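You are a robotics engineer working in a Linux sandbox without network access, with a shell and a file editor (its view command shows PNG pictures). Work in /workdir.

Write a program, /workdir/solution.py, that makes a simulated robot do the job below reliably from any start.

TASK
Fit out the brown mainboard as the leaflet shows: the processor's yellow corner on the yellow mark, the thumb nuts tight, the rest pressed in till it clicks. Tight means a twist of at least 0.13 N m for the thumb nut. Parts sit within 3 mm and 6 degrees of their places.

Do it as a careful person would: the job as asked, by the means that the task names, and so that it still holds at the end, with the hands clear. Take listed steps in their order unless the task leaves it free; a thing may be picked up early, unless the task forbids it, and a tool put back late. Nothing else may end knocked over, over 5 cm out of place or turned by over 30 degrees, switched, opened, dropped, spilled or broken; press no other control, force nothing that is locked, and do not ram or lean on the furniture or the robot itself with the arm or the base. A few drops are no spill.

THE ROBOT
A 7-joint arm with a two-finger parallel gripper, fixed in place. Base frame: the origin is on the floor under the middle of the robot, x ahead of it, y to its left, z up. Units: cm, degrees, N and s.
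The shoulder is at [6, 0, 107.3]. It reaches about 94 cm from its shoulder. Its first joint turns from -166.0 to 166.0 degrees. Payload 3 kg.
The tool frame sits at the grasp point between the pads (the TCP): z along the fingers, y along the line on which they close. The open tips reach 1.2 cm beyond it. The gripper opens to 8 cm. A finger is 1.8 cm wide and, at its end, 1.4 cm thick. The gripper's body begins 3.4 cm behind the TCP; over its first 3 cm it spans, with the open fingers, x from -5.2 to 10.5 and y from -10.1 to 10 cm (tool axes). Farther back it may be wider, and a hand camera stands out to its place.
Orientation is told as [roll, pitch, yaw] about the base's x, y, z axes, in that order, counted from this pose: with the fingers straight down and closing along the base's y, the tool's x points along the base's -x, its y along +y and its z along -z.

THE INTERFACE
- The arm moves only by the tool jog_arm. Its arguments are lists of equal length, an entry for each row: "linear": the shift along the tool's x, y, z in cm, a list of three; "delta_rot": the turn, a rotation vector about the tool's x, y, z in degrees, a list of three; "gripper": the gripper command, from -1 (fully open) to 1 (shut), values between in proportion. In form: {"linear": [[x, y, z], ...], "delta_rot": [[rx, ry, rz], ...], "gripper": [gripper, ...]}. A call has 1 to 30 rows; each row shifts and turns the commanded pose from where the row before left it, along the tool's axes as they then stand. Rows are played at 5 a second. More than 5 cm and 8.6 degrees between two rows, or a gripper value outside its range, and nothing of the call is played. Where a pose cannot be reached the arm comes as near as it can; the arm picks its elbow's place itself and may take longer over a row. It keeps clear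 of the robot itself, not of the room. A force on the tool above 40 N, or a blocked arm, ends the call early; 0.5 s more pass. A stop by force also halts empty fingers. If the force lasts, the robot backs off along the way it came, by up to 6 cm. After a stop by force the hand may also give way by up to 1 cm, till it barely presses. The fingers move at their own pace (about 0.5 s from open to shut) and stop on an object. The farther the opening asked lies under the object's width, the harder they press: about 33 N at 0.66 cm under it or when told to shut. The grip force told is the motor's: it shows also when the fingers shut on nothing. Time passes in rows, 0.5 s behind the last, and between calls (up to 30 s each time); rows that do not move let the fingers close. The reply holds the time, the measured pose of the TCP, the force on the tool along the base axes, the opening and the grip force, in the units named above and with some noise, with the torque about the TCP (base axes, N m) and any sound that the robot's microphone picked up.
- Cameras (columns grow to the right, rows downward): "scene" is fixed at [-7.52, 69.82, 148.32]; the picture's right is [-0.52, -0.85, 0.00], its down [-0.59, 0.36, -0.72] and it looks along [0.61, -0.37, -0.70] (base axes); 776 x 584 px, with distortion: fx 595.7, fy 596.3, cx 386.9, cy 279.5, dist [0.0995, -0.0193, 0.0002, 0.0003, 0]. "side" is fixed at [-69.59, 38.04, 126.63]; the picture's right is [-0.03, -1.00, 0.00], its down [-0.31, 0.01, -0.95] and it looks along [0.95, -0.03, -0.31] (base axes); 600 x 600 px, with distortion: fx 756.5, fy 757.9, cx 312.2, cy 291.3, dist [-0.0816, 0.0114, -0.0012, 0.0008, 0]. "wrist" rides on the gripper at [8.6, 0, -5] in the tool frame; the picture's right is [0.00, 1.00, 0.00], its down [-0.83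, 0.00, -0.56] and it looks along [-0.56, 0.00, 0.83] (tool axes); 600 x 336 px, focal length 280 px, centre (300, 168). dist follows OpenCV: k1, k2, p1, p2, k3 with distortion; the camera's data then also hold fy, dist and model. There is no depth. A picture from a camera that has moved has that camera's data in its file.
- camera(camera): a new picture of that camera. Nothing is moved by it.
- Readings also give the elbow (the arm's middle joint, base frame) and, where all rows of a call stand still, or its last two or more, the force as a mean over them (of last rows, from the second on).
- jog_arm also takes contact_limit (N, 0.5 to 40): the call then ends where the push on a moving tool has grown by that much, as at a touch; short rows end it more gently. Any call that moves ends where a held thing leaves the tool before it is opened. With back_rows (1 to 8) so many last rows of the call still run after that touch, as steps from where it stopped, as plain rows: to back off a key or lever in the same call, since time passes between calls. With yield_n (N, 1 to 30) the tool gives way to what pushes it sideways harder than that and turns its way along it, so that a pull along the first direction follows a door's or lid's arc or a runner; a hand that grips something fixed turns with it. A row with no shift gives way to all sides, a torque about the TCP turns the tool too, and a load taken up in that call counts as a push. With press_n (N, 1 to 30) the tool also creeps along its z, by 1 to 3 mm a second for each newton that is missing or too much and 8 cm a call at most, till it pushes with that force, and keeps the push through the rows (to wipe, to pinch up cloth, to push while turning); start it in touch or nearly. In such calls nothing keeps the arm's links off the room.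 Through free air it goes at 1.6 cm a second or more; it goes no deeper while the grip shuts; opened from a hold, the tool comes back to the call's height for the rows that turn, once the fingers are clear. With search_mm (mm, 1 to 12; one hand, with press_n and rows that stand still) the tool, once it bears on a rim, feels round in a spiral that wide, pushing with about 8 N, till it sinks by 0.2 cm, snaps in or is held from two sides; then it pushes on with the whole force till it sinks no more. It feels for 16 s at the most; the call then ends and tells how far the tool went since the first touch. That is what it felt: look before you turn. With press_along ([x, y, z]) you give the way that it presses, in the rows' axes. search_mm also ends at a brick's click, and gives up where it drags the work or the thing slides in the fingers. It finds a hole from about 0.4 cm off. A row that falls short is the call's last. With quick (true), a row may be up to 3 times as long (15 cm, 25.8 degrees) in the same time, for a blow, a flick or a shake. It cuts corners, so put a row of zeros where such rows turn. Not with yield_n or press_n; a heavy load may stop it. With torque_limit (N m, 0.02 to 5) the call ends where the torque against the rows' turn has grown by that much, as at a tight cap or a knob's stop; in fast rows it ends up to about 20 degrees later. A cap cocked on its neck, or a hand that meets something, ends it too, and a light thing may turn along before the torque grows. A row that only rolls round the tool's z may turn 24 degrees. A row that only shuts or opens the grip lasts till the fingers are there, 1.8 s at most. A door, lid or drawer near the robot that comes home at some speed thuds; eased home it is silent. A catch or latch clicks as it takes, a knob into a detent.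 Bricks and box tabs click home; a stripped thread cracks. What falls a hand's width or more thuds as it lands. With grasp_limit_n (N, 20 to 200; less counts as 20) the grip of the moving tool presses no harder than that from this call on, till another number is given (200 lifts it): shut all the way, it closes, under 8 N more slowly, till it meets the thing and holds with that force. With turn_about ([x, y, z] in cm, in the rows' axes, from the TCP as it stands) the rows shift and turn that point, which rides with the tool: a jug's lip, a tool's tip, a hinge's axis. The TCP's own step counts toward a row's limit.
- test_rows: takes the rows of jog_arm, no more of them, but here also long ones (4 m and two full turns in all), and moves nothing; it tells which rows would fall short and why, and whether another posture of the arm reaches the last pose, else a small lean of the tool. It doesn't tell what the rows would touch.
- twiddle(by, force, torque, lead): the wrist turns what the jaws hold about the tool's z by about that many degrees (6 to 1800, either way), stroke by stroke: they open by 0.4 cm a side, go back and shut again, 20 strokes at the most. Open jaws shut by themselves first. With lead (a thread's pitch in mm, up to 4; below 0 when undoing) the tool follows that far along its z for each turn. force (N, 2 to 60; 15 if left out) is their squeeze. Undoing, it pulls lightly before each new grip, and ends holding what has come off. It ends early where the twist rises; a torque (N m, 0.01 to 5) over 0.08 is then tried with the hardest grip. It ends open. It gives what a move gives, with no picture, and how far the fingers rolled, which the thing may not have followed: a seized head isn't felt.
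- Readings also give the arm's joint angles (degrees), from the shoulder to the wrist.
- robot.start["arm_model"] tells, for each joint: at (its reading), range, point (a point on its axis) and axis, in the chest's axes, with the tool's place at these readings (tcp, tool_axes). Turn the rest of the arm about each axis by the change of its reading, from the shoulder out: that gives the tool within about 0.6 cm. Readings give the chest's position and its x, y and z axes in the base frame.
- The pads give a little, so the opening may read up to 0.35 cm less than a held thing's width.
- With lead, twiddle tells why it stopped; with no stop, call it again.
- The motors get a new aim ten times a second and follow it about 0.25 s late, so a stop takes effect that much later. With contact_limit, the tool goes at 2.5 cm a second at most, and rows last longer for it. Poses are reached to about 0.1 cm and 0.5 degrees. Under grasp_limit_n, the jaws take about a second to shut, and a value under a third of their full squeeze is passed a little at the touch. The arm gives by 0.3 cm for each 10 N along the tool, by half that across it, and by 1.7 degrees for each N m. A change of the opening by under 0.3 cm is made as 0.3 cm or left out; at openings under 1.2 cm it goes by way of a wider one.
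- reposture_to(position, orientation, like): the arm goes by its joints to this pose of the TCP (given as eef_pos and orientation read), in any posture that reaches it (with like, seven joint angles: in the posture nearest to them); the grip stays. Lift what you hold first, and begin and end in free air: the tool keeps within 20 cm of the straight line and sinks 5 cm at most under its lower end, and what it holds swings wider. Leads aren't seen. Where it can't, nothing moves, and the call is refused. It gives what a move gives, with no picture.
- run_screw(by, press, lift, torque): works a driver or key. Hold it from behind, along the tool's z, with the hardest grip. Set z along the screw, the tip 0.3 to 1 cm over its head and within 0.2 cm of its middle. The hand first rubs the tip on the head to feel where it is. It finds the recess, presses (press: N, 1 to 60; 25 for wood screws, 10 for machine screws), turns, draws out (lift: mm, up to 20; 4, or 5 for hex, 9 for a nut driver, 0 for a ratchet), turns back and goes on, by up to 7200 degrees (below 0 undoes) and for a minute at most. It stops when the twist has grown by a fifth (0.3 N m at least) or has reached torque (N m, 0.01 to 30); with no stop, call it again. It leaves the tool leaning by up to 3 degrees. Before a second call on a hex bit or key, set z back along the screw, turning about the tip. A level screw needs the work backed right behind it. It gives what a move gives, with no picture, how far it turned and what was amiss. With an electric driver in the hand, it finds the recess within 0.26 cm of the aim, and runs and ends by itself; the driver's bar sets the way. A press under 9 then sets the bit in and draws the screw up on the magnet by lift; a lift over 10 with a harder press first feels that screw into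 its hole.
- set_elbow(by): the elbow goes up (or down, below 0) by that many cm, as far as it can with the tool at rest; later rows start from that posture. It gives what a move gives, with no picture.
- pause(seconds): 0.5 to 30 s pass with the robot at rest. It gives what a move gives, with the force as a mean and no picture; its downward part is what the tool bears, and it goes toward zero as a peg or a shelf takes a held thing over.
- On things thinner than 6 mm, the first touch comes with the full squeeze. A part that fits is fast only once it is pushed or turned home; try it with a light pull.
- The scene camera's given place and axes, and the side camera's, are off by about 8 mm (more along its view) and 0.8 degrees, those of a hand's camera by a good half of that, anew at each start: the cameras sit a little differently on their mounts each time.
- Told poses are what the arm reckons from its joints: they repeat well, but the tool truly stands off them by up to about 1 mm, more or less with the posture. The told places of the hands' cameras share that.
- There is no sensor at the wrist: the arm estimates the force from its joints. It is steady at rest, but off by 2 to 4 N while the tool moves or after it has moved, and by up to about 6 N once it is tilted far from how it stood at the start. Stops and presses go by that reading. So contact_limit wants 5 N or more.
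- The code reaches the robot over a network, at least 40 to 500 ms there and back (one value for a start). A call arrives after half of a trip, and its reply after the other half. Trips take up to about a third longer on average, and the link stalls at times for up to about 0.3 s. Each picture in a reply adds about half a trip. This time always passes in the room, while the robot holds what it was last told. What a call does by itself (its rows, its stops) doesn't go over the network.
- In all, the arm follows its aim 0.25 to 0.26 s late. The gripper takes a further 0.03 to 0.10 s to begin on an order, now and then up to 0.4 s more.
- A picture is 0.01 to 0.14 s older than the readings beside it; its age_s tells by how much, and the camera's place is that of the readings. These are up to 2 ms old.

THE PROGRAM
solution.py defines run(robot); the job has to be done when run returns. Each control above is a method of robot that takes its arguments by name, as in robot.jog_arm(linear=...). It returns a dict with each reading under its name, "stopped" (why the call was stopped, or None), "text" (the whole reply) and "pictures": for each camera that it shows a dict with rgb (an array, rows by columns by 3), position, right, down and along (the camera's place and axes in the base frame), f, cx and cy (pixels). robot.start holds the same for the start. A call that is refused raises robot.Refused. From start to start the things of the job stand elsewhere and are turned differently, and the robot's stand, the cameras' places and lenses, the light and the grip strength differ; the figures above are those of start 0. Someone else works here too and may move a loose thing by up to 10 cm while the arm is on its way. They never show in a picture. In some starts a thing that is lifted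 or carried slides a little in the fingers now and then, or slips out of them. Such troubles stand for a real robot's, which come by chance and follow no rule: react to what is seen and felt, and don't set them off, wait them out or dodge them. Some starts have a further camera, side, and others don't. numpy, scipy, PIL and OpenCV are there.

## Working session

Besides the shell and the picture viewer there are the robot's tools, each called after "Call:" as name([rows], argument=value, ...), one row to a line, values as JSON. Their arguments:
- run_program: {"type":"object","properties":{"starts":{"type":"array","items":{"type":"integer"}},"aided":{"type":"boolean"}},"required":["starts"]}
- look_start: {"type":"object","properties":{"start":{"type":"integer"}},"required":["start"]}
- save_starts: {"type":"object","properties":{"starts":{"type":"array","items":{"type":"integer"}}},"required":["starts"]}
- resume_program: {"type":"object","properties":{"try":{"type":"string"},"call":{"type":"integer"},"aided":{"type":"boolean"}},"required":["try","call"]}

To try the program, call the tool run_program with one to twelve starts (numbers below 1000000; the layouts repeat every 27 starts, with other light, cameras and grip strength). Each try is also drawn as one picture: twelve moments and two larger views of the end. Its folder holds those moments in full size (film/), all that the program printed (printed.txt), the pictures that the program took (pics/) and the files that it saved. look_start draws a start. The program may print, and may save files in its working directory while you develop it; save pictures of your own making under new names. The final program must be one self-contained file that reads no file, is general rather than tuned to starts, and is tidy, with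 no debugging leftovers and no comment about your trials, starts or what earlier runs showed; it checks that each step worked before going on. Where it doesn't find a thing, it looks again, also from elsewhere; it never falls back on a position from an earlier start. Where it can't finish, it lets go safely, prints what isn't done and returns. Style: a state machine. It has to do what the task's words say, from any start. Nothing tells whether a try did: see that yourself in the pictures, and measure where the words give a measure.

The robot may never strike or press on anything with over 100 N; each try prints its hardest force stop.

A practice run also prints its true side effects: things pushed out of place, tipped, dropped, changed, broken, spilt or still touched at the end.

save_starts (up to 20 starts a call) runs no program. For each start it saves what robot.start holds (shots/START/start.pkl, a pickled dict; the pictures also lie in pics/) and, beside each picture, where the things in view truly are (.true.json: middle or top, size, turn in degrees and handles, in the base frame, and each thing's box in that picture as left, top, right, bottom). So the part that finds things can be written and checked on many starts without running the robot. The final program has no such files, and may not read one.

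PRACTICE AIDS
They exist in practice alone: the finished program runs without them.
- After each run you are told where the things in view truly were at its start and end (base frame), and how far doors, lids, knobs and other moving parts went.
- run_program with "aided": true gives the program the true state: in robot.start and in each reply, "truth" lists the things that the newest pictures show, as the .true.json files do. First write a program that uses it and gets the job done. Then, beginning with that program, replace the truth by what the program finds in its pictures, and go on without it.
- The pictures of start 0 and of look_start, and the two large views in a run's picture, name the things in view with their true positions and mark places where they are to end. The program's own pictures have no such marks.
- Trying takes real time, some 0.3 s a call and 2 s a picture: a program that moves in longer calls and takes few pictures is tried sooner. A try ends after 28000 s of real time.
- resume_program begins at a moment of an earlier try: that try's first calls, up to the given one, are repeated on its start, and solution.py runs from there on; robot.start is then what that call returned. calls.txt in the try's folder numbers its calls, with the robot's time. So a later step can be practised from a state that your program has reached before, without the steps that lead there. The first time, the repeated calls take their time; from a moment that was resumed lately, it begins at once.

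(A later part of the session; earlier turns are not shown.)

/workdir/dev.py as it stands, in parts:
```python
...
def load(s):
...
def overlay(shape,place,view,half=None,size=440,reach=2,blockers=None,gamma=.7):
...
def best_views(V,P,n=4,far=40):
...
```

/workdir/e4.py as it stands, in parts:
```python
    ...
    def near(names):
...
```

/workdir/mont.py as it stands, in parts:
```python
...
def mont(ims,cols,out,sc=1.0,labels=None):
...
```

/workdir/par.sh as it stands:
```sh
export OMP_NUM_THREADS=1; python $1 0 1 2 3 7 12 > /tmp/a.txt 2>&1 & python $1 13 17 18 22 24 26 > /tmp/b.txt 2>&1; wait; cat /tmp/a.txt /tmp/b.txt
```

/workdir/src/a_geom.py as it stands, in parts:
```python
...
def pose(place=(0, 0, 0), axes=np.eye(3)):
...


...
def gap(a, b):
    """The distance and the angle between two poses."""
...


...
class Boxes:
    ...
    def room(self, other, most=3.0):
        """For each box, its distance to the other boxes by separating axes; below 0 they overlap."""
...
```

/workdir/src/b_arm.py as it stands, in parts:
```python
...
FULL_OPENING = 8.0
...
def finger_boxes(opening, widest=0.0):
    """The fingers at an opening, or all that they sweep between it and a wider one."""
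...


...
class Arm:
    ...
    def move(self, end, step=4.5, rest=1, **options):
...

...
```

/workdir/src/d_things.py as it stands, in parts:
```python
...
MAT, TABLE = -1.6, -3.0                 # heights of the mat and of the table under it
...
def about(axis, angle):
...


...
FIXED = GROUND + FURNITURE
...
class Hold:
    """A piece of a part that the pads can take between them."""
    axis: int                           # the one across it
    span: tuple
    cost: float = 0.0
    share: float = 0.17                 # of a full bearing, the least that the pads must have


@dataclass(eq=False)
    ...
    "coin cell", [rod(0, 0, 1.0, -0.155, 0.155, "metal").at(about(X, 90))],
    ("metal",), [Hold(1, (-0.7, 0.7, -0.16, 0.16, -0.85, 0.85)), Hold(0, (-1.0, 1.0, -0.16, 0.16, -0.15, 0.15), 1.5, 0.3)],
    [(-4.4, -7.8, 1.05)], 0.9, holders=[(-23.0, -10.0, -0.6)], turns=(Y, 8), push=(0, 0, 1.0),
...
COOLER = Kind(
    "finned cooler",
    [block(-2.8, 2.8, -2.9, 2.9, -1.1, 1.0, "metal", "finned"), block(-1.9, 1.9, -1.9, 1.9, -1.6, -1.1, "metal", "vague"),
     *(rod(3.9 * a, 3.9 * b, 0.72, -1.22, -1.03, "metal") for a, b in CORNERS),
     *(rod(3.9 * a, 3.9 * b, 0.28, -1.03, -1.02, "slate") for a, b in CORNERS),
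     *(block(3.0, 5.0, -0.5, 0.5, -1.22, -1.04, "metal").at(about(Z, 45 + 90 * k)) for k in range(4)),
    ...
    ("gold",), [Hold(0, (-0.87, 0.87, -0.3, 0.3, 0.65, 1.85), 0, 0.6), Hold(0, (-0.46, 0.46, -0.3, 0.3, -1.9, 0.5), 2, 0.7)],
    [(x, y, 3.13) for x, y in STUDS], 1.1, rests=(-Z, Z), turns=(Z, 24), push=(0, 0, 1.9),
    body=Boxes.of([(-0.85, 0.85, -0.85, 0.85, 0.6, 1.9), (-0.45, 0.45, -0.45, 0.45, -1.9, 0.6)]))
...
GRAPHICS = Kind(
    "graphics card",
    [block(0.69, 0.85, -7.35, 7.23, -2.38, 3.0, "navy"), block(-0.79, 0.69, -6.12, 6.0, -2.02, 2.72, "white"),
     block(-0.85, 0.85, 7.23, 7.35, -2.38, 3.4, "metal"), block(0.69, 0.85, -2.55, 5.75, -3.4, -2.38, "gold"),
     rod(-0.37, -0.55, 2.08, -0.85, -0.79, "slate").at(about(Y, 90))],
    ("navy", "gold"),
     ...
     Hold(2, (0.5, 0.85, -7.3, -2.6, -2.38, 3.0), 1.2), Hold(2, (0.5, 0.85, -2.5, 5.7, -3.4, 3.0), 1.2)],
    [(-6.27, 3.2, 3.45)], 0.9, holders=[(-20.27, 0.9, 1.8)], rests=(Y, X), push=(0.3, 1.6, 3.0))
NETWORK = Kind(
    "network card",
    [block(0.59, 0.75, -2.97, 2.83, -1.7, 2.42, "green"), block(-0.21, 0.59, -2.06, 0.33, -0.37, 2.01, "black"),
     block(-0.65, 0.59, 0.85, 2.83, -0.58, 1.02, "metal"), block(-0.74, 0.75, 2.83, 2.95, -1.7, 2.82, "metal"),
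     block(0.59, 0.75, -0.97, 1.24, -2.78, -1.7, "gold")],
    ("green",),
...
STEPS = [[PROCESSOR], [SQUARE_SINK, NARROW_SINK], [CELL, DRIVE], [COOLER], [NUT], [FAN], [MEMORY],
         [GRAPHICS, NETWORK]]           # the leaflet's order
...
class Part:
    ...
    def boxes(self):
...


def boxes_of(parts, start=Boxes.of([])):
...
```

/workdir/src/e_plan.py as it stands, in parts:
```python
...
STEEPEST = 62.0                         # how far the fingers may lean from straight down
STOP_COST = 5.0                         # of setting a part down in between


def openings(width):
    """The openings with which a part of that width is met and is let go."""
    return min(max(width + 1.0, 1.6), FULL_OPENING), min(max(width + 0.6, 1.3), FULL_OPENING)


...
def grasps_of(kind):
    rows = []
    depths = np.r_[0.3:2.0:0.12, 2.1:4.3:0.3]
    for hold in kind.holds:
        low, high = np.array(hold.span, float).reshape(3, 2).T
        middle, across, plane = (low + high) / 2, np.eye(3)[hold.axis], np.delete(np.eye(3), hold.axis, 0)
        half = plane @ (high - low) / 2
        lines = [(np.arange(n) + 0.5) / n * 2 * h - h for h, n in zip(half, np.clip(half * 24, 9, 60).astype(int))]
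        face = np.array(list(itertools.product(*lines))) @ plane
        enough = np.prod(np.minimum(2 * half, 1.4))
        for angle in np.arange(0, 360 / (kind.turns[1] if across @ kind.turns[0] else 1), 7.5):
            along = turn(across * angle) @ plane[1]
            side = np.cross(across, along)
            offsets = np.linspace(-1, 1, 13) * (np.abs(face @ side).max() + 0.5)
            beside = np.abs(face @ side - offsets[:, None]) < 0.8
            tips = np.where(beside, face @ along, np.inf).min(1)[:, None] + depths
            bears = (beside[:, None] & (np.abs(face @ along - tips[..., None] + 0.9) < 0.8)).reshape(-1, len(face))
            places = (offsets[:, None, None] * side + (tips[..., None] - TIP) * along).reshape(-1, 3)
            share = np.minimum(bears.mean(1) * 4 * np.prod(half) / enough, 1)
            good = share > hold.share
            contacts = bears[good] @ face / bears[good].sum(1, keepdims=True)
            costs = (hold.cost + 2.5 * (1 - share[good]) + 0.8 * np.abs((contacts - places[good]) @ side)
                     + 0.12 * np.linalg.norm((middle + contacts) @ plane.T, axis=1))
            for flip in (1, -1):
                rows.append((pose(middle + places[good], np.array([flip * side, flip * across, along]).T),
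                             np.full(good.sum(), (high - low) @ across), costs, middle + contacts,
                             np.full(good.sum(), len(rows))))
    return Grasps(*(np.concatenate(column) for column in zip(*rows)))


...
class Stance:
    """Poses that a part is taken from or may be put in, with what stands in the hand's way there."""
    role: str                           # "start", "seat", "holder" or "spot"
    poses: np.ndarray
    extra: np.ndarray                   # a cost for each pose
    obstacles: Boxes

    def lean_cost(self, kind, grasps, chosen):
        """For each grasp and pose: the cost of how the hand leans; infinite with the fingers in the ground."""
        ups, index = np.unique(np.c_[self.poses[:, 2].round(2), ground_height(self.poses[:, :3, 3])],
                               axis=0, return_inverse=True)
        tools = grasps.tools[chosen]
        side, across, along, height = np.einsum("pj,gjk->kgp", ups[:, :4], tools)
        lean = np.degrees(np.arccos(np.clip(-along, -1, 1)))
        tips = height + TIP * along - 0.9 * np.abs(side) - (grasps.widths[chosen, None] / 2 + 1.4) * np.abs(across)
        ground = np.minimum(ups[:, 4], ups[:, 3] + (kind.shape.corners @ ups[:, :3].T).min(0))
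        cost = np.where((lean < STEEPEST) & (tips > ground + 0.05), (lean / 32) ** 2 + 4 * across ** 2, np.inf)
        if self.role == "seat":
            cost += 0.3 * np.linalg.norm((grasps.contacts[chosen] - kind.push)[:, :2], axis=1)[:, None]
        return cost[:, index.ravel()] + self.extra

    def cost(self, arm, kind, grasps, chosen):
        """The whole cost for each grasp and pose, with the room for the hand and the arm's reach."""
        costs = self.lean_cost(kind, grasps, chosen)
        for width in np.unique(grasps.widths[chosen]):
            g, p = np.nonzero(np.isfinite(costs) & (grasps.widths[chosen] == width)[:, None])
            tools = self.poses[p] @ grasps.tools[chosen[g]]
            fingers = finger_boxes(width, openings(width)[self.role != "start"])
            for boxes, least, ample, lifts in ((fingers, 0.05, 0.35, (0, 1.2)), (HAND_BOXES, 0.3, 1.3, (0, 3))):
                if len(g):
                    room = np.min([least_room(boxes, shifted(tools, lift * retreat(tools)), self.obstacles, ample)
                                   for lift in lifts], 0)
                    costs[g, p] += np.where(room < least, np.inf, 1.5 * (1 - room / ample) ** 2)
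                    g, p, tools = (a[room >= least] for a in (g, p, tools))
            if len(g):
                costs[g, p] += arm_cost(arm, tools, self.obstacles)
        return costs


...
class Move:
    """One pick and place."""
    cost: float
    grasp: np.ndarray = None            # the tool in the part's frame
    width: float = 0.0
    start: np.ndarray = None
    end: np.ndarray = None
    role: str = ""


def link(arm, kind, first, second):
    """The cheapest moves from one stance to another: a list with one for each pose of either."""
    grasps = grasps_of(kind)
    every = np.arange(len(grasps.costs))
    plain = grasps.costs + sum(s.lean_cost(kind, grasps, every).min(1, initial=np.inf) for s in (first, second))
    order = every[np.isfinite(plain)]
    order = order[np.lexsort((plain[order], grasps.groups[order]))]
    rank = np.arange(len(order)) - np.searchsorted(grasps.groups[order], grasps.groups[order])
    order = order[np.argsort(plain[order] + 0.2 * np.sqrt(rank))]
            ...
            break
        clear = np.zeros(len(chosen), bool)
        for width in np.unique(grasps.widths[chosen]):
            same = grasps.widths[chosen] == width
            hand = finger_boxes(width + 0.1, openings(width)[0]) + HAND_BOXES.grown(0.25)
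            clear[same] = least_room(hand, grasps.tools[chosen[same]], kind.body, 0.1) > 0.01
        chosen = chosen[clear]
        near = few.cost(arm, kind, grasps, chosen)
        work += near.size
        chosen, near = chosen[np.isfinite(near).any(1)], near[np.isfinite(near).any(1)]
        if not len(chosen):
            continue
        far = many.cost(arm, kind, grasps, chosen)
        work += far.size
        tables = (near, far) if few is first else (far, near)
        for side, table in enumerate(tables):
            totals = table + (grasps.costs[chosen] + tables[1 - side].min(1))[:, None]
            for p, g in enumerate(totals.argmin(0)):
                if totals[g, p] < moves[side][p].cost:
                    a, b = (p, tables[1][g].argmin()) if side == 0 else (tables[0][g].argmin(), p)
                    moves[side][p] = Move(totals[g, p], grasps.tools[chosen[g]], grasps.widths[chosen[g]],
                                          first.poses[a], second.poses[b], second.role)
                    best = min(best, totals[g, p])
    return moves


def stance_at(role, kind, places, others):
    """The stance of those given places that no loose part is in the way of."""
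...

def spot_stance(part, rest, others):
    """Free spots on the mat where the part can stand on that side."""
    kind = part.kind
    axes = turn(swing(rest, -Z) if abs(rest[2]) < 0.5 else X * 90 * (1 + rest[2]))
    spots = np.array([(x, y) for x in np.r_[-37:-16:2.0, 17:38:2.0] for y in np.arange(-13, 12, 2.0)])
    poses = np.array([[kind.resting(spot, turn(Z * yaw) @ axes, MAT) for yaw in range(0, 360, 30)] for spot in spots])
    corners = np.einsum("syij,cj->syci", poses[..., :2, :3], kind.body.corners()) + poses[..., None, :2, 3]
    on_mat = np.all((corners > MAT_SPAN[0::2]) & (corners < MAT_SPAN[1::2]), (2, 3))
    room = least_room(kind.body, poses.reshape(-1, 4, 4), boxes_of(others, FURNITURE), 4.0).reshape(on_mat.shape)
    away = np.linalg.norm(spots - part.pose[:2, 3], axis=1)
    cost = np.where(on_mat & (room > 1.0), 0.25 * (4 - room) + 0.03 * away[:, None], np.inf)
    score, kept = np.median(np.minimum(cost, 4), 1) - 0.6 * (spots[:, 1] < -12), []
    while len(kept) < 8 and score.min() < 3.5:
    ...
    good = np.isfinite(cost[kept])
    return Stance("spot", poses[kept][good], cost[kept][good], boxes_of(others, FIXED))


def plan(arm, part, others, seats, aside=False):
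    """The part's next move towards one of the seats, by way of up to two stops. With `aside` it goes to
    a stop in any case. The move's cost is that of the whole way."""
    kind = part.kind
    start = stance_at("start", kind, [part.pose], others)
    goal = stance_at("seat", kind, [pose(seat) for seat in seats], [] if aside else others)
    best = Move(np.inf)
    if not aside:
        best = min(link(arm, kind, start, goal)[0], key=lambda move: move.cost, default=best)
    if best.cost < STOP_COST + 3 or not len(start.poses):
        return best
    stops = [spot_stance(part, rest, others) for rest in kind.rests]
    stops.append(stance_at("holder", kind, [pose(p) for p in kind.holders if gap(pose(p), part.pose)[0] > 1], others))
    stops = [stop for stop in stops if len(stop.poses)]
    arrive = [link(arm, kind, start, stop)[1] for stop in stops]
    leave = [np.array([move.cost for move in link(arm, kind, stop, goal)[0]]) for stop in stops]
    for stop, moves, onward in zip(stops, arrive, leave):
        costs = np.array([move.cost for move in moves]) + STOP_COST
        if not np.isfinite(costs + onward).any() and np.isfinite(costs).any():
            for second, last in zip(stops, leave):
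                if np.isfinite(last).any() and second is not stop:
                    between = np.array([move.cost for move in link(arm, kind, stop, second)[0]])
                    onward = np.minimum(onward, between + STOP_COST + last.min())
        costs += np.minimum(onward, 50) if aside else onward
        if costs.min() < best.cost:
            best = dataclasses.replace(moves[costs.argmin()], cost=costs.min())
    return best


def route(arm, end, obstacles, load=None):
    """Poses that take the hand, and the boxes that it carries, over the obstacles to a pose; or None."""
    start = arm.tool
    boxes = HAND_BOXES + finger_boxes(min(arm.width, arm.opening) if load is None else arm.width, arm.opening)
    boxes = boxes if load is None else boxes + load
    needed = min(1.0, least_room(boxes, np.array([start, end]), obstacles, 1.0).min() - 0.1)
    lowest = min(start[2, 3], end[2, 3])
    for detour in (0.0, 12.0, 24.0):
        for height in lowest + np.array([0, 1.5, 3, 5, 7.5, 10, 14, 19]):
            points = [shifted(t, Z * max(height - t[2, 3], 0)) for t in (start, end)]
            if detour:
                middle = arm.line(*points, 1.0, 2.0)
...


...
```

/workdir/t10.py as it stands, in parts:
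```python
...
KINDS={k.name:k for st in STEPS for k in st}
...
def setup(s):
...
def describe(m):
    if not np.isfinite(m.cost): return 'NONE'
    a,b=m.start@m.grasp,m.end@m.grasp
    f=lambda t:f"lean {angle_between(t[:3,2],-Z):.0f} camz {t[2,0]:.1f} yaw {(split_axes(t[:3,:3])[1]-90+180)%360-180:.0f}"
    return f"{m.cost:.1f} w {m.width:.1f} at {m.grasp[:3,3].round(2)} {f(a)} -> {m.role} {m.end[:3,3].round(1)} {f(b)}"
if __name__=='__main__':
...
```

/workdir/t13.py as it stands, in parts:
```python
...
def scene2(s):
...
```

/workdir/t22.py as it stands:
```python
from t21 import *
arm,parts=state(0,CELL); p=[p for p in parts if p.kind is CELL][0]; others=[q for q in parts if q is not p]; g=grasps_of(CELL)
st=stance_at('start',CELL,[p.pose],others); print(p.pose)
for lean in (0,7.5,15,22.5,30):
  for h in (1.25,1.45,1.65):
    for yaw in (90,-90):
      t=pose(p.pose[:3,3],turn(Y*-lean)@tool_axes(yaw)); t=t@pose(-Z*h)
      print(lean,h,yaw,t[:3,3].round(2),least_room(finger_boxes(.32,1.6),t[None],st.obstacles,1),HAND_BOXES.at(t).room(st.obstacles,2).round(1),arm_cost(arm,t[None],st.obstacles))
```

```bash
cd /workdir; OMP_NUM_THREADS=1 python t22.py | sed -n 15,26p; cat > t23.py <<'EOF'
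from t13 import *
ims=[];L=[]
for a in sys.argv[1:]:
    s,name=a.split(':'); s=int(s); kind=globals()[name]
    V,T=scene2(s); P=[P for n,P,f in pickle.load(open(f'found{s}.pkl','rb')) if n==kind.name][-1]
    print(a,[ (t['size'],t.get('tilt'),p[:3,3].round(1)) for n,p,t in T if n==kind.name])
    for v in best_views(V,P[:3,3],3): ims.append(overlay(kind.shape,P,v,size=480,half=None if kind is GRAPHICS else 70)); L.append(a)
mont(ims,3,'view/m.jpg',1,L)
EOF
OMP_NUM_THREADS=1 python t23.py 22:GRAPHICS 24:GRAPHICS 24:NETWORK 18:NUT
```

```text
7.5 1.65 90 [-23.12 -10.06   1.03] [0.371] [0.4 2.  2.  2.  2.  2.  2. ] [0.01]
7.5 1.65 -90 [-23.12 -10.06   1.03] [0.371] [0.4 2.  1.  2.  2.  2.  2. ] [1.4]
15 1.25 90 [-23.23 -10.06   0.6 ] [-0.142] [0.9 2.  2.  2.  2.  2.  2. ] [0.003]
15 1.25 -90 [-23.23 -10.06   0.6 ] [-0.142] [0.9 2.  1.  2.  2.  2.  2. ] [inf]
15 1.45 90 [-23.28 -10.06   0.79] [0.051] [1. 2. 2. 2. 2. 2. 2.] [0.003]
15 1.45 -90 [-23.28 -10.06   0.79] [0.051] [1.  2.  1.2 2.  2.  2.  2. ] [inf]
15 1.65 90 [-23.33 -10.06   0.99] [0.244] [1. 2. 2. 2. 2. 2. 2.] [0.003]
15 1.65 -90 [-23.33 -10.06   0.99] [0.244] [1.  2.  1.4 2.  2.  2.  2. ] [inf]
22.5 1.25 90 [-23.38 -10.06   0.55] [-0.256] [1.6 2.  2.  2.  2.  2.  2. ] [0.]
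22.5 1.25 -90 [-23.38 -10.06   0.55] [-0.256] [1.6 2.  1.7 2.  2.  2.  1.4] [inf]
22.5 1.45 90 [-23.46 -10.06   0.73] [-0.071] [1.7 2.  2.  2.  2.  2.  2. ] [0.]
22.5 1.45 -90 [-23.46 -10.06   0.73] [-0.071] [1.7 2.  1.9 2.  2.  2.  1.6] [inf]
22:GRAPHICS [([1.7, 14.7, 6.8], 63, array([-20.4,  -8.1,   0.3]))]
24:GRAPHICS [([1.7, 14.7, 6.8], 57, array([-21.3,  -8.6,   0.6]))]
24:NETWORK [([1.5, 5.9, 5.6], 90, array([-30.3,   7.7,  -1.1]))]
18:NUT [([1.8, 1.8, 3.8], 0, array([ 33.1, -12.3,   0.3])), ([1.8, 1.8, 3.8], 0, array([18. , 10.2,  0.3])), ([1.8, 1.8, 3.8], 0, array([33.7, -7.1,  0.3])), ([1.8, 1.8, 3.8], 51, array([42.7, -2.5, -1.5]))]
```

View /workdir/view/m.jpg

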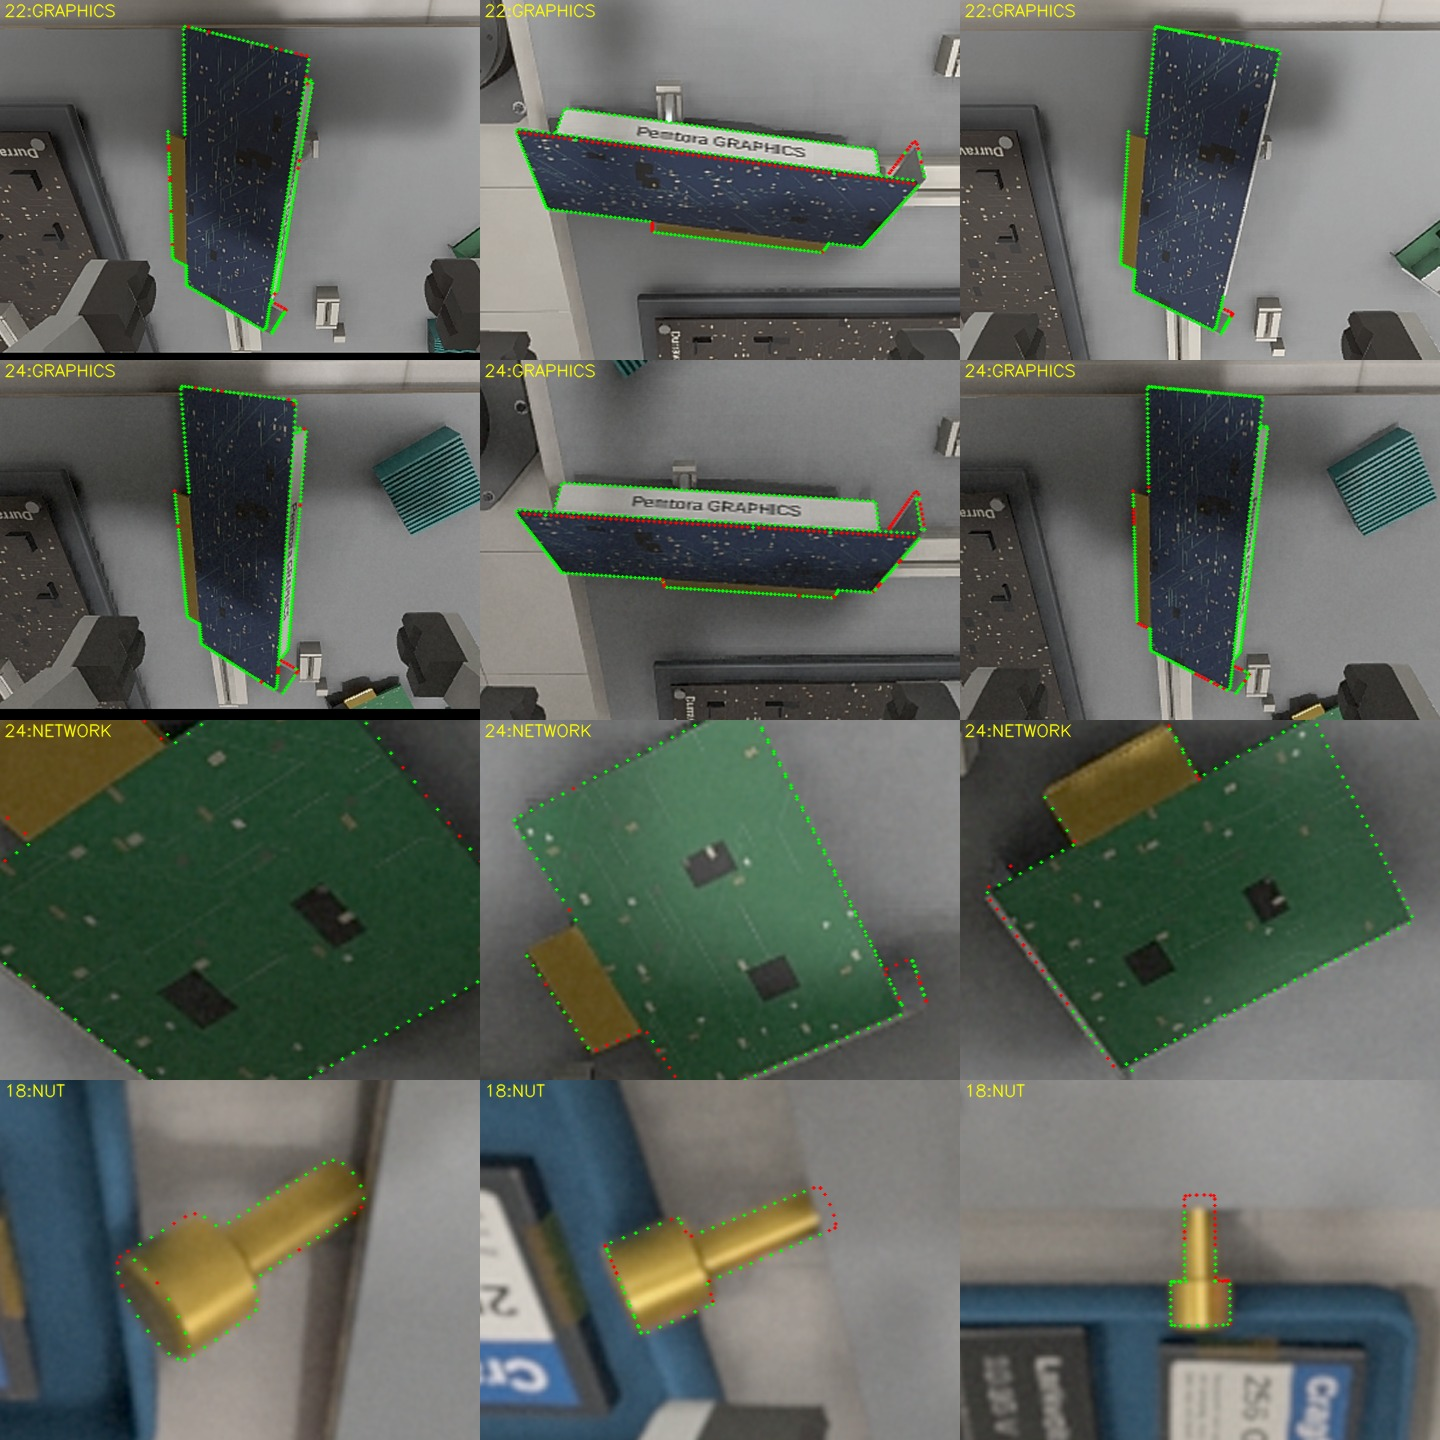

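```bash
cd /workdir; python - <<'EOF'
s=open('src/e_plan.py').read()
s=s.replace('''        face = np.array(list(itertools.product(*lines))) @ plane
        enough''','''        face = np.array(list(itertools.product(*lines)))
        area = 4 * np.prod(half) / len(face)
        face = face[np.linalg.norm(face, axis=1) < hold.radius] @ plane
        enough''')
s=s.replace("share = np.minimum(bears.mean(1) * 4 * np.prod(half) / enough, 1)","share = np.minimum(bears.sum(1) * area / enough, 1)")
s=s.replace('''def openings(width):
    """The openings with which a part of that width is met and is let go."""
    return min(max(width + 1.0, 1.6), FULL_OPENING), min(max(width + 0.6, 1.3), FULL_OPENING)
''','''def openings(width, roll=0.0):
    """The openings with which a part of that width is met and is let go."""
    return min(max(width + 1.0 + abs(roll) / 25, 1.6), FULL_OPENING), min(max(width + 0.6, 1.3), FULL_OPENING)


def rolled(angle):
    """A roll of the tool about the pads' middle, so that they meet a part askew and square it as they shut."""
    return pose(0.5 * Z) @ about(X, angle) @ pose(-0.5 * Z)
''')
s=s.replace('''    obstacles: Boxes

    def lean_cost''','''    obstacles: Boxes
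    roll: float = 0.0

    def lean_cost''')
s=s.replace('''        tools = grasps.tools[chosen]
        side, across''','''        tools = grasps.tools[chosen] @ rolled(self.roll)
        side, across''')
s=s.replace("return cost[:, index.ravel()] + self.extra","return cost[:, index.ravel()] + self.extra + abs(self.roll) / 3")
s=s.replace('''            tools = self.poses[p] @ grasps.tools[chosen[g]]
            fingers = finger_boxes(width, openings(width)[self.role != "start"])''','''            tools = self.poses[p] @ grasps.tools[chosen[g]] @ rolled(self.roll)
            fingers = finger_boxes(width, openings(width, self.roll)[self.role != "start"])''')
s=s.replace('''    role: str = ""

''','''    role: str = ""
    roll: float = 0.0

    @property
    def tool(self):
        """Where the tool takes the part."""
        return self.start @ self.grasp @ rolled(self.roll)

''')
s=s.replace("first.poses[a], second.poses[b], second.role)","first.poses[a], second.poses[b], second.role, first.roll)")
s=s.replace("work += near.size\n","work += near.size / 5\n")
a=s.index('def plan('); b=s.index('def route(')
s=s[:a]+'''def plan(arm, part, others, seats, aside=False):
    """The part's next move towards one of the seats, by way of up to two stops. With `aside` it goes to
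    a stop in any case. The move's cost is that of the whole way."""
    kind = part.kind
    start = stance_at("start", kind, [part.pose], others)
    goal = stance_at("seat", kind, [pose(seat) for seat in seats], [] if aside else others)
    goal.extra = 0.1 * (3 - np.sum(goal.poses[:, :3, :3] * part.pose[:3, :3], (1, 2))) * (kind is COOLER)

    @functools.cache
    def stops():
        """The stances for stops, each with the cost of the way on from its poses."""
        holders = [pose(place) for place in kind.holders if gap(pose(place), part.pose)[0] > 1]
        found = [spot_stance(part, rest, others, aside) for rest in kind.rests] + [stance_at("holder", kind, holders, others)]
        return [(stop, costs_of(link(arm, kind, stop, goal)[0])) for stop in found if len(stop.poses)]

    @functools.cache
    def longer_way(k):
        """The cost of the way on from the poses of a stop, by one more stop."""
        first = stops()[k][0]
        ways = [costs_of(link(arm, kind, first, second)[0]) + STOP_COST + onward.min()
                for second, onward in stops() if second is not first and np.isfinite(onward).any()]
        return np.min(ways + [stops()[k][1]], 0)

    best = Move(np.inf)
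    for start.roll in ROLLS if len(start.poses) else ():
        if not aside:
            best = min(link(arm, kind, start, goal)[0] + [best], key=lambda move: move.cost)
        for k, (stop, onward) in enumerate(stops() if best.cost > STOP_COST + 3 + abs(start.roll) / 3 else ()):
            moves = link(arm, kind, start, stop)[1]
            costs = costs_of(moves) + STOP_COST
            if np.isfinite(costs).any() and not np.isfinite(costs + onward).any():
                onward = longer_way(k)
            costs += 0.3 * np.minimum(onward, 50) if aside else onward
            if costs.min() < best.cost:
                best = dataclasses.replace(moves[costs.argmin()], cost=costs.min())
        if np.isfinite(best.cost) and start.roll <= 0:
            break
    return best


'''+s[b:]
s=s.replace('''def link(arm, kind, first, second):''','''def costs_of(moves):
    return np.array([move.cost for move in moves])


def link(arm, kind, first, second):''')
s=s.replace('''def spot_stance(part, rest, others):
    """Free spots on the mat where the part can stand on that side."""''','''def spot_stance(part, rest, others, aside):
    """Free spots on the mat where the part can stand on that side; aside, it is to lie low and farther off."""''')
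s=s.replace('''    cost = np.where(on_mat & (room > 1.0), 0.25 * (4 - room) + 0.03 * away[:, None], np.inf)
''','''    cost = 0.25 * (4 - room) + (0.15 * np.abs(away - 14) if aside else 0.03 * away)[:, None]
    cost = np.where(on_mat & (room > 1.0), cost, np.inf)
''')
s=s.replace('''    return Stance("spot", poses[kept][good], cost[kept][good], boxes_of(others, FIXED))''','''    poses = poses[kept][good]
    return Stance("spot", poses, cost[kept][good] + aside * 2 * (poses[:, 2, 3] - MAT), boxes_of(others, FIXED))''')
s=s.replace('''STOP_COST = 5.0 ''','''ROLLS = (0, 7, -7, 14, -14, 21, -21)    # how far askew the pads may meet a part, if they must
STOP_COST = 5.0 ''')
open('src/e_plan.py','w').write(s)
s=open('src/d_things.py').read()
s=s.replace('''the least that the pads must have
''','''the least that the pads must have
    radius: float = np.inf              # of a round face
''')
s=s.replace("Hold(1, (-0.7, 0.7, -0.16, 0.16, -0.85, 0.85))","Hold(1, (-1.0, 1.0, -0.16, 0.16, -1.0, 1.0), radius=0.97)")
s=s.replace("holders=[(-20.27, 0.9, 1.8)], rests=(Y, X),","holders=[(-20.27, 0.9, 1.8)], rests=(Y, X, -X),")
s=s.replace("1.1, rests=(-Z, Z), turns=(Z, 24)","1.1, rests=(-Z, X), turns=(Z, 24)")
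open('src/d_things.py','w').write(s)
s=open('t10.py').read()
s=s.replace("a,b=m.start@m.grasp,m.end@m.grasp","a,b=m.tool,m.end@m.grasp").replace('''{m.cost:.1f} w''','''{m.cost:.1f} roll {m.roll} w''').replace("{m.end[:3,3].round(1)} {f(b)}","{m.end[:3,3].round(1)}{m.end[2,:3].round()} {f(b)}")
open('t10.py','w').write(s)
EOF
cat > t19.py <<'EOF'
from t10 import *
for s in map(int,sys.argv[1:]):
    arm,T=setup(s); parts=[Part(KINDS[n],P) for n,P,f in pickle.load(open(f'found{s}.pkl','rb'))]
    for st in STEPS:
        for p in [p for p in parts if p.kind in st]:
            seats=[s for s in p.kind.seats if not any(q.seat==s for q in parts)]
            for n in range(4):
                t=time.time(); m=plan(arm,p,[q for q in parts if q is not p],seats)
                if (m.cost>4.5 or n) and not (p.kind is NETWORK and m.cost<9): print(s,p.kind.name[:8],p.pose[:3,3].round(1),p.pose[2,:3].round(1),describe(m),round(time.time()-t,1))
                if m.role=='':
                    b=min([q for q in parts if q is not p and q.seat is None],key=lambda q:q.boxes.room(p.boxes,20).min())
                    t=time.time(); mm=plan(arm,b,[q for q in parts if q is not b],b.kind.seats,True); print('   aside',b.kind.name[:8],describe(mm),round(time.time()-t,1))
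                    if mm.role=='': break
                    b.pose=mm.end; continue
                if m.role=='seat': break
                p.pose=m.end
            p.seat=min(seats,key=lambda s:np.linalg.norm(s-m.end[:3,3])) if np.isfinite(m.cost) else seats[0]; p.pose=pose(p.seat)
EOF
time sh par.sh t19.py
```

```text
0 narrow h [-42.5   3.   -2.3] [-1.  0.  0.] 16.3 roll 0 w 4.6 at [-0.72  0.   -0.24] lean 0 camz 0.0 yaw 83 -> spot [-37.    9.   -0.9][-1.  0.  0.] lean 0 camz 0.0 yaw -60 2.3
0 narrow h [-37.    9.   -0.9] [-1.  0.  0.] 9.1 roll 0 w 4.6 at [-0.85  0.    1.47] lean 60 camz 0.9 yaw 120 -> seat [11.   2.2  1. ][0. 0. 1.] lean 30 camz -0.5 yaw 90 6.2
0 memory s [29.  13.3  0.2] [ 0. -0.  1.] 10.2 roll 14 w 0.6 at [-4.73  0.    2.02] lean 33 camz 0.5 yaw 94 -> seat [ 4.2 -8.3  1.8][0. 0. 1.] lean 30 camz 0.5 yaw 90 7.1
0 memory s [29.   9.3  0.2] [ 0. -0.  1.] 5.2 roll 0 w 0.6 at [-3.38  0.    1.91] lean 30 camz 0.5 yaw 90 -> seat [ 4.2 -5.8  1.8][0. 0. 1.] lean 30 camz 0.5 yaw 90 1.3
1 narrow h [-24.5  10.3  -0.6] [0. 0. 1.] NONE 0.0
   aside graphics NONE 0.0
1 graphics [-20.4   8.3   0.1] [ 1.  -0.1  0.3] 19.8 roll 0 w 6.4 at [ 1.44 -1.97 -0.2 ] lean 32 camz -0.4 yaw -17 -> spot [-31.   -7.    5.8][ 0. -1.  0.] lean 60 camz 0.9 yaw 60 5.5
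1 graphics [-31.   -7.    5.8] [ 0. -1.  0.] 6.2 roll 0 w 1.6 at [0.02 2.28 2.98] lean 60 camz 0.9 yaw 150 -> seat [-6.3  3.2  3.4][0. 0. 1.] lean 30 camz -0.5 yaw 0 0.1
1 network  [-36.2  11.2  -0.8] [-1.  0.  0.] 13.8 roll 0 w 2.4 at [-0.71 -0.59  0.82] lean 0 camz -0.0 yaw 118 -> spot [-37.   11.   -0.8][-1.  0.  0.] lean 0 camz 0.0 yaw 0 4.8
2 narrow h [-43.    3.5  -2.3] [ 1. -0.  0.] 17.1 roll 0 w 4.6 at [-0.84  0.   -0.49] lean 0 camz 0.0 yaw 69 -> spot [-37.  -13.   -0.9][-1.  0.  0.] lean 0 camz 0.0 yaw 0 2.3
2 narrow h [-37.  -13.   -0.9] [-1.  0.  0.] 8.7 roll 0 w 4.6 at [0.85 0.   1.47] lean 60 camz 0.9 yaw 180 -> seat [11.   2.2  1. ][0. 0. 1.] lean 30 camz -0.5 yaw 90 5.8
3 network  [-28.   11.2  -0.9] [-1.  0. -0.] 14.2 roll 0 w 1.6 at [-0.79  1.84  0.22] lean 0 camz 0.0 yaw -13 -> spot [-35.    5.   -0.8][-1.  0.  0.] lean 0 camz -0.0 yaw 120 3.9
7 memory s [29.  13.3  0.2] [0. 0. 1.] 6.9 roll 7 w 0.6 at [-4.21  0.    1.67] lean 24 camz 0.4 yaw 91 -> seat [ 4.2 -5.8  1.8][0. 0. 1.] lean 23 camz 0.4 yaw 90 5.9
7 graphics [-21.6   5.2   0.3] [ 1.  -0.1 -0.2] 18.5 roll 0 w 5.4 at [ 0.86 -4.07  0.31] lean 34 camz -0.5 yaw 29 -> spot [-31.   11.    5.8][ 0. -1.  0.] lean 53 camz 0.8 yaw 150 5.6
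7 graphics [-31.   11.    5.8] [ 0. -1.  0.] 6.3 roll 0 w 1.6 at [0.02 2.28 2.98] lean 60 camz 0.9 yaw -120 -> seat [-6.3  3.2  3.4][0. 0. 1.] lean 30 camz -0.5 yaw 0 0.1
12 graphics [-21.5   6.8   0.4] [ 1.  -0.  -0.1] 18.0 roll 0 w 6.4 at [ 1.14  0.55 -0.2 ] lean 29 camz -0.5 yaw 10 -> spot [-33.   -1.    5.8][ 0. -1.  0.] lean 60 camz 0.9 yaw 60 5.4
12 graphics [-33.   -1.    5.8] [ 0. -1.  0.] 6.2 roll 0 w 1.6 at [0.02 2.28 2.98] lean 60 camz 0.9 yaw 150 -> seat [-6.3  3.2  3.4][0. 0. 1.] lean 30 camz -0.5 yaw 0 0.1
12 network  [-25.7  13.3  -0.8] [-1.  0.  0.] 14.3 roll 0 w 1.6 at [-0.79  1.84  0.22] lean 0 camz -0.0 yaw 127 -> spot [-33.   11.   -0.8][-1.  0.  0.] lean 0 camz 0.0 yaw 90 3.6
17 narrow h [-42.3  11.5  -2.2] [-1.  0. -0.] 16.8 roll 0 w 4.6 at [-0.84  0.   -0.  ] lean 0 camz -0.0 yaw 92 -> spot [-31.  -13.   -0.9][-1.  0.  0.] lean 0 camz 0.0 yaw -30 2.2
17 narrow h [-31.  -13.   -0.9] [-1.  0.  0.] 8.6 roll 0 w 4.6 at [-0.85  0.    1.47] lean 60 camz 0.9 yaw 150 -> seat [11.   2.2  1. ][0. 0. 1.] lean 30 camz -0.5 yaw 90 5.3
17 coin cel [-22.8 -10.1  -0.6] [0. 0. 1.] 6.6 roll 0 w 0.3 at [ 0.49  0.   -1.62] lean 45 camz 0.7 yaw -88 -> seat [-4.4 -7.8  1. ][-0.  0. -1.] lean 0 camz -0.0 yaw -90 0.8
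17 network  [-38.4  -7.8  -0.8] [-1.  0.  0.] 13.5 roll 0 w 5.0 at [-0.71  0.45  0.55] lean 0 camz -0.0 yaw 100 -> spot [-37.   -7.   -0.8][-1.  0.  0.] lean 0 camz -0.0 yaw 30 4.9
18 thumb nu [42.8 -2.6 -1.5] [-0.1  0.8  0.6] NONE 31.7
   aside orange f 8.7 roll 0 w 5.8 at [0.   0.97 0.93] lean 8 camz -0.1 yaw 2 -> spot [21.  -1.  -0.9][0. 0. 1.] lean 8 camz -0.1 yaw 0 2.1
18 thumb nu [42.8 -2.6 -1.5] [-0.1  0.8  0.6] NONE 31.4
   aside memory s NONE 0.0
18 memory s [29.  13.4  0.2] [ 0. -0.  1.] 7.2 roll 0 w 0.6 at [-6.08  0.    2.15] lean 30 camz 0.5 yaw 90 -> seat [ 4.2 -8.3  1.8][0. 0. 1.] lean 30 camz 0.5 yaw 90 1.4
22 coin cel [-23.2 -10.   -0.6] [-0. -0.  1.] NONE 0.0
   aside graphics NONE 7.1
22 graphics [-20.4  -8.2   0.2] [0.9 0.  0.5] 30.3 roll 0 w 5.4 at [ 1.73 -4.95  0.31] lean 27 camz -0.0 yaw -8 -> spot [25.  -1.  -0.7][1. 0. 0.] lean 0 camz -0.0 yaw 90 1.9
22 graphics [25.  -1.  -0.7] [1. 0. 0.] 18.1 roll 0 w 6.4 at [ 0.97 -1.02 -0.2 ] lean 37 camz 0.6 yaw -90 -> spot [25.  -1.   5.8][ 0. -1.  0.] lean 53 camz -0.8 yaw -60 2.4
22 graphics [25.  -1.   5.8] [ 0. -1.  0.] 6.4 roll 0 w 1.6 at [0.02 2.28 2.98] lean 60 camz 0.9 yaw -150 -> seat [-6.3  3.2  3.4][0. 0. 1.] lean 30 camz -0.5 yaw 0 0.1
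24 coin cel [-23.2  -9.9  -0.6] [-0. -0.  1.] NONE 0.0
   aside graphics 27.9 roll 7 w 5.4 at [ 1.61 -5.42  0.31] lean 27 camz -0.1 yaw -2 -> spot [-33.   -7.   -0.7][1. 0. 0.] lean 0 camz -0.0 yaw -180 4.7
24 coin cel [-23.2  -9.9  -0.6] [-0. -0.  1.] 1.6 roll 0 w 0.3 at [ 0.    0.   -1.38] lean 0 camz -0.0 yaw 90 -> seat [-4.4 -7.8  1. ][-0.  0. -1.] lean 0 camz 0.0 yaw 90 0.2
24 memory s [29.  13.2  0.2] [0. 0. 1.] 6.7 roll 7 w 0.6 at [-4.21  0.    1.67] lean 24 camz 0.4 yaw 91 -> seat [ 4.2 -5.8  1.8][0. 0. 1.] lean 23 camz 0.4 yaw 90 6.7
24 graphics [-33.   -7.   -0.7] [1. 0. 0.] 17.4 roll 0 w 6.4 at [ 0.97 -1.02 -0.2 ] lean 37 camz 0.6 yaw 0 -> spot [-33.   -7.    5.8][ 0. -1.  0.] lean 52 camz -0.8 yaw 60 3.5
24 graphics [-33.   -7.    5.8] [ 0. -1.  0.] 6.6 roll 0 w 1.6 at [0.02 2.28 2.98] lean 60 camz 0.9 yaw -30 -> seat [-6.3  3.2  3.4][0. 0. 1.] lean 30 camz -0.5 yaw 0 0.1
24 network  [-30.4   7.7  -1.1] [1.  0.1 0. ] 20.9 roll 0 w 5.2 at [ 1.4  -0.36 -0.18] lean 51 camz 0.8 yaw 117 -> spot [-37.   -5.    1.4][ 0. -1.  0.] lean 45 camz -0.7 yaw 0 6.2
26 graphics [-19.9  -6.6  -0.7] [-1.  0.  0.] 18.4 roll 0 w 4.7 at [-0.92 -1.86  0.35] lean 38 camz 0.6 yaw 41 -> spot [-31.   -3.    5.8][ 0. -1.  0.] lean 53 camz -0.8 yaw 60 1.8
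26 graphics [-31.   -3.    5.8] [ 0. -1.  0.] 6.2 roll 0 w 1.6 at [0.02 2.28 2.98] lean 60 camz 0.9 yaw 150 -> seat [-6.3  3.2  3.4][0. 0. 1.] lean 30 camz -0.5 yaw 0 0.0
real	2m45.188s
user	4m15.019s
sys	0m6.877s
```

```bash
cd /workdir; python - <<'EOF'
import pickle
D=pickle.load(open('shots/5/start.pkl','rb')); print(D['arm_model']['range'], D.keys())
EOF
cat solution.py | tail -40; grep -h "snap\|twiddle" runs/009_start5/replies.txt | cut -c1-700 | head -4; cat runs/009_start5/log.txt | sed -n 18,28p
```

```text
[[-164.0, 164.0], [-99.0, 99.0], [-164.0, 164.0], [6.0, 174.0], [-164.0, 164.0], [-33.0, 179.0], [-209.0, 119.0]] dict_keys(['stopped', 'text', 'clock', 'eef_pos', 'orientation', 'contact_force', 'wrist_torque', 'grip_width', 'finger_force', 'joint angles', 'elbow', 'chest position', 'chest axes', 'pictures', 'arm_model'])
    from another side than the other views do. None if there is none."""
    present = split_axes(arm.tool[:3, :3])[1] - 90
    wishes = np.array(list(itertools.product(np.arange(-180, 180, 22.5), (0, 12, 24, -12, -24, -36), (0, 2.5, 5, 9))))
    cost = np.abs(wishes) @ [1 / (150 if yaw is None else 45), 1 / 15, 1 / 3]
    wishes += [present if yaw is None else yaw, tilt, distance]
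    axes = np.array([tool_axes(*wish[:2]) for wish in wishes]) @ CAMERA_MOUNT[:3, :3]
    eyes = target - axes[:, :, 2] * wishes[:, 2:]
    tools = pose(eyes, axes) @ inverse(CAMERA_MOUNT)
    for view in others:
        cost += np.maximum(55 - angle_between(eyes - target, view.eye - target), 0) / 12
    cost += 4 * (obstacles.cast(target + 0.8 * Z, eyes - target) < 1)
    for chosen in np.array_split(np.argsort(cost), 8):
        room = least_room(HAND_BOXES + finger_boxes(arm.opening), tools[chosen], obstacles, 1.5)
        total = cost[chosen] + np.where(room > 1.4, arm_cost(arm, tools[chosen], obstacles), np.inf)
        if np.isfinite(total).any():
            return tools[chosen[total.argmin()]]
    return None
np.set_printoptions(suppress=True, precision=2, linewidth=200)
def nut(r):
    t=r['truth']; t=t['things'] if isinstance(t,dict) and 'things' in t else t
    if isinstance(t,dict): t=sum((v['things'] if isinstance(v,dict) else v for v in t.values()),[])
    q=[q for q in t if q['name']=='thumb nut' and q['centre'][2]>77]
    return (q[0]['centre'],q[0]['yaw']) if q else None
def run(robot):
    arm=Arm(robot); arm.set_fingers(2.7)
    yaw=split_axes(arm.tool[:3,:3])[1]
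    home=pose([55.68,31.0,80.3],turn(Z*yaw)@DOWN); arm.move(home); arm.move(home)
    def jog(n,rz,g,**k): arm.call('jog_arm',linear=[[0,0,0]]*n,delta_rot=[[0,0,rz/n]]*n,gripper=[g]*n,**k); return arm.reply
    def rep(tag):
        b=arm.reply; print(tag,b['clock'],b['wrist_torque'][2],b['contact_force'],b['eef_pos'],b['orientation'],b['joint angles'][::2],nut(robot.camera(camera='wrist')),b['stopped'],b['text'].split('\n')[13:] if 'tw' in tag else '')
    jog(5,-120,.33)
    for i in range(10):
        rolls=[0]+[24]*10+[0]*3+[-24]*10+[0,0]; g=[1]*13+[.33]*13
        arm.call('jog_arm',linear=[[0,0,0]]*26,delta_rot=[[0,0,r] for r in rolls],gripper=g)
        if i in(0,4,7,8,9): rep('own')
    for g in (1,.33,1,.33):
        jog(1,0,g); T=[jog(2,20,g)['wrist_torque'][2] for _ in range(7)]
        print(g,T,np.mean(T).round(3),np.std(T).round(3)); rep('after'); jog(1,0,.33); jog(6,-140,.33)
    jog(5,120,.33)
    arm.call('twiddle',by=300,lead=0.8,torque=0.14,force=40); rep('tw')
44 jog_arm {'linear': 6, 'gripper': 6, 'delta_rot': 6, 'contact_limit': 7.0} clock: 79.5 | eef_pos: [59.85, 32.2, 76.49] | orientation: [-0.1, 0.2, 44.9] | contact_force: [-2.4, -4.3, -4.4] | wrist_torque: [-0.06, 0.02, 0.21] | grip_width: 1.34 | finger_force: 28.8 | joint angles: [29.4, 41.1, 1.4, 107.5, -2.2, 31.6, -12.5] | elbow: [29.42, 13.42, 125.72] | joints allow a turn about the tool's z of: [160.0, -230.0] | chest position: [0.02, -0.0, 107.31] | chest axes: [[1.0, 0.0, 0.0], [0.0, 1.0, 0.0], [0.0, 0.0, 1.0]] | heard: snap | stopped in row 5: the force on the tool changed by as much as was asked; the commanded pose now lies on the row's line, as far along as the tool got
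68 jog_arm {'linear': 6, 'gripper': 6, 'delta_rot': 6, 'press_n': 26, 'press_along': [-0.006871144082445843, 0.011944120779980881, 0.9999050581719211]} clock: 116.5 | eef_pos: [39.28, 39.68, 76.34] | orientation: [-0.6, 0.4, 134.8] | contact_force: [-6.6, -7.1, 25.6] | mean force: [-5.65, -6.93, 25.18] | wrist_torque: [-0.13, -0.04, 0.08] | grip_width: 3.74 | finger_force: 28.4 | joint angles: [29.8, 31.4, 16.9, 130.7, -26.7, 20.6, -65.5] | elbow: [24.9, 13.6, 130.21] | joints allow a turn about the tool's z of: [250.0, -170.0] | chest position: [-0.03, -0.04, 107.31] | chest axes: [[1.0, 0.0, 0.0005], [0.0, 1.0, 0.0005], [-0.0005, -0.0005, 1.0]] | heard: snap
89 jog_arm {'linear': 6, 'gripper': 6, 'delta_rot': 6, 'press_n': 26, 'press_along': [-0.12522397786794714, 0.006653702126639991, 0.9921061856550133]} clock: 146.8 | eef_pos: [50.71, 42.13, 76.71] | orientation: [0.2, 7.1, 135.0] | contact_force: [-11.8, -9.4, 27.6] | mean force: [-10.42, -7.7, 25.33] | wrist_torque: [-0.11, -0.18, 0.26] | grip_width: 7.11 | finger_force: 28.5 | joint angles: [30.0, 40.8, 14.1, 109.3, -29.8, 34.2, -68.9] | elbow: [28.09, 15.1, 126.01] | joints allow a turn about the tool's z of: [240.0, -160.0] | chest position: [-0.08, -0.05, 107.28] | chest axes: [[1.0, 0.0, 0.0006], [0.0, 1.0, 0.0005], [-0.0006, -0.0005, 1.0]] | heard: snap
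109 jog_arm {'linear': 6, 'gripper': 6, 'delta_rot': 6, 'press_n': 18, 'press_along': [-0.0033819622229063514, -0.00376381404288689, 0.9999871979357409]} clock: 173.3 | eef_pos: [41.58, 36.58, 76.94] | orientation: [0.1, 0.3, 134.5] | contact_force: [-4.6, -4.7, 16.7] | mean force: [-4.42, -5.27, 15.52] | wrist_torque: [0.19, -0.17, 0.15] | grip_width: 0.23 | finger_force: 29.0 | joint angles: [24.2, 29.9, 18.2, 132.0, -26.2, 21.4, -69.8] | elbow: [25.5, 11.6, 130.79] | joints allow a turn about the tool's z of: [250.0, -160.0] | chest position: [-0.04, -0.03, 107.3] | chest axes: [[1.0, 0.0, 0.0004], [0.0, 1.0, 0.0003], [-0.0004, -0.0003, 1.0]] | heard: snap
15 t30  move processor cost 1.3 w 3.8 at [0.   0.   0.97] lean 0 yaw 0 -> seat [5.  2.2 0.5] lean 0 yaw 0
17 t38 #1 hover [sup 0.88 n 189 at [18.04 -9.48 -0.57]] d [ 0.08 -0.08  0.01]r[-0.   0.  -0.1]
20 t42  at grasp [ 0.03  0.03 -0.03]r[-0.3  0.3  0.2]
21 t44  width 3.64 3.76 [ 0.21  0.64 -0.3 ]
22 t44 #2 in hand [sup 0.73 n 169 at [18.04 -9.46 -0.57]] d [0.01 0.02 0.  ]r[-0.3  0.1  0.1]
25 t48 #3 carried [sup 0.65 n 169 at [5.04 2.34 2.3 ]] d [ 0.02 -0.    0.01]r[0.  0.1 0.1] 3.64
25 t48 #4 board [sup 0.76 n 497 at [ 0.03 -0.    0.  ]] d [ 0.03 -0.    0.  ]r[-0.  0.  0.]
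26 t49  lower 1.15 None [ 0.04 -0.11  1.11]r[ 0.2 -0.4 -0.1] [ 0.21  0.21 -0.1 ]
27 t50  lower 0.60 None [-0.05  0.04  0.63]r[-0.   0.3 -0.1] [-0.49 -0.5   0.2 ]
28 t53  lower -0.30 stopped in row 6: the force on the tool changed by as much as was asked; the commanded pose now lies on the row's line, as far along as the tool got [0.03 0.06 0.  ]r[ 0.3 -0.1 -0.2] [-1.06 -0.92  3.9 ]
31 t55 #5 placed [sup 0.72 n 156 at [5.06 2.21 0.51]] d [0.04 0.02 0.05]r[-0.4  0.5 -0.1]
```

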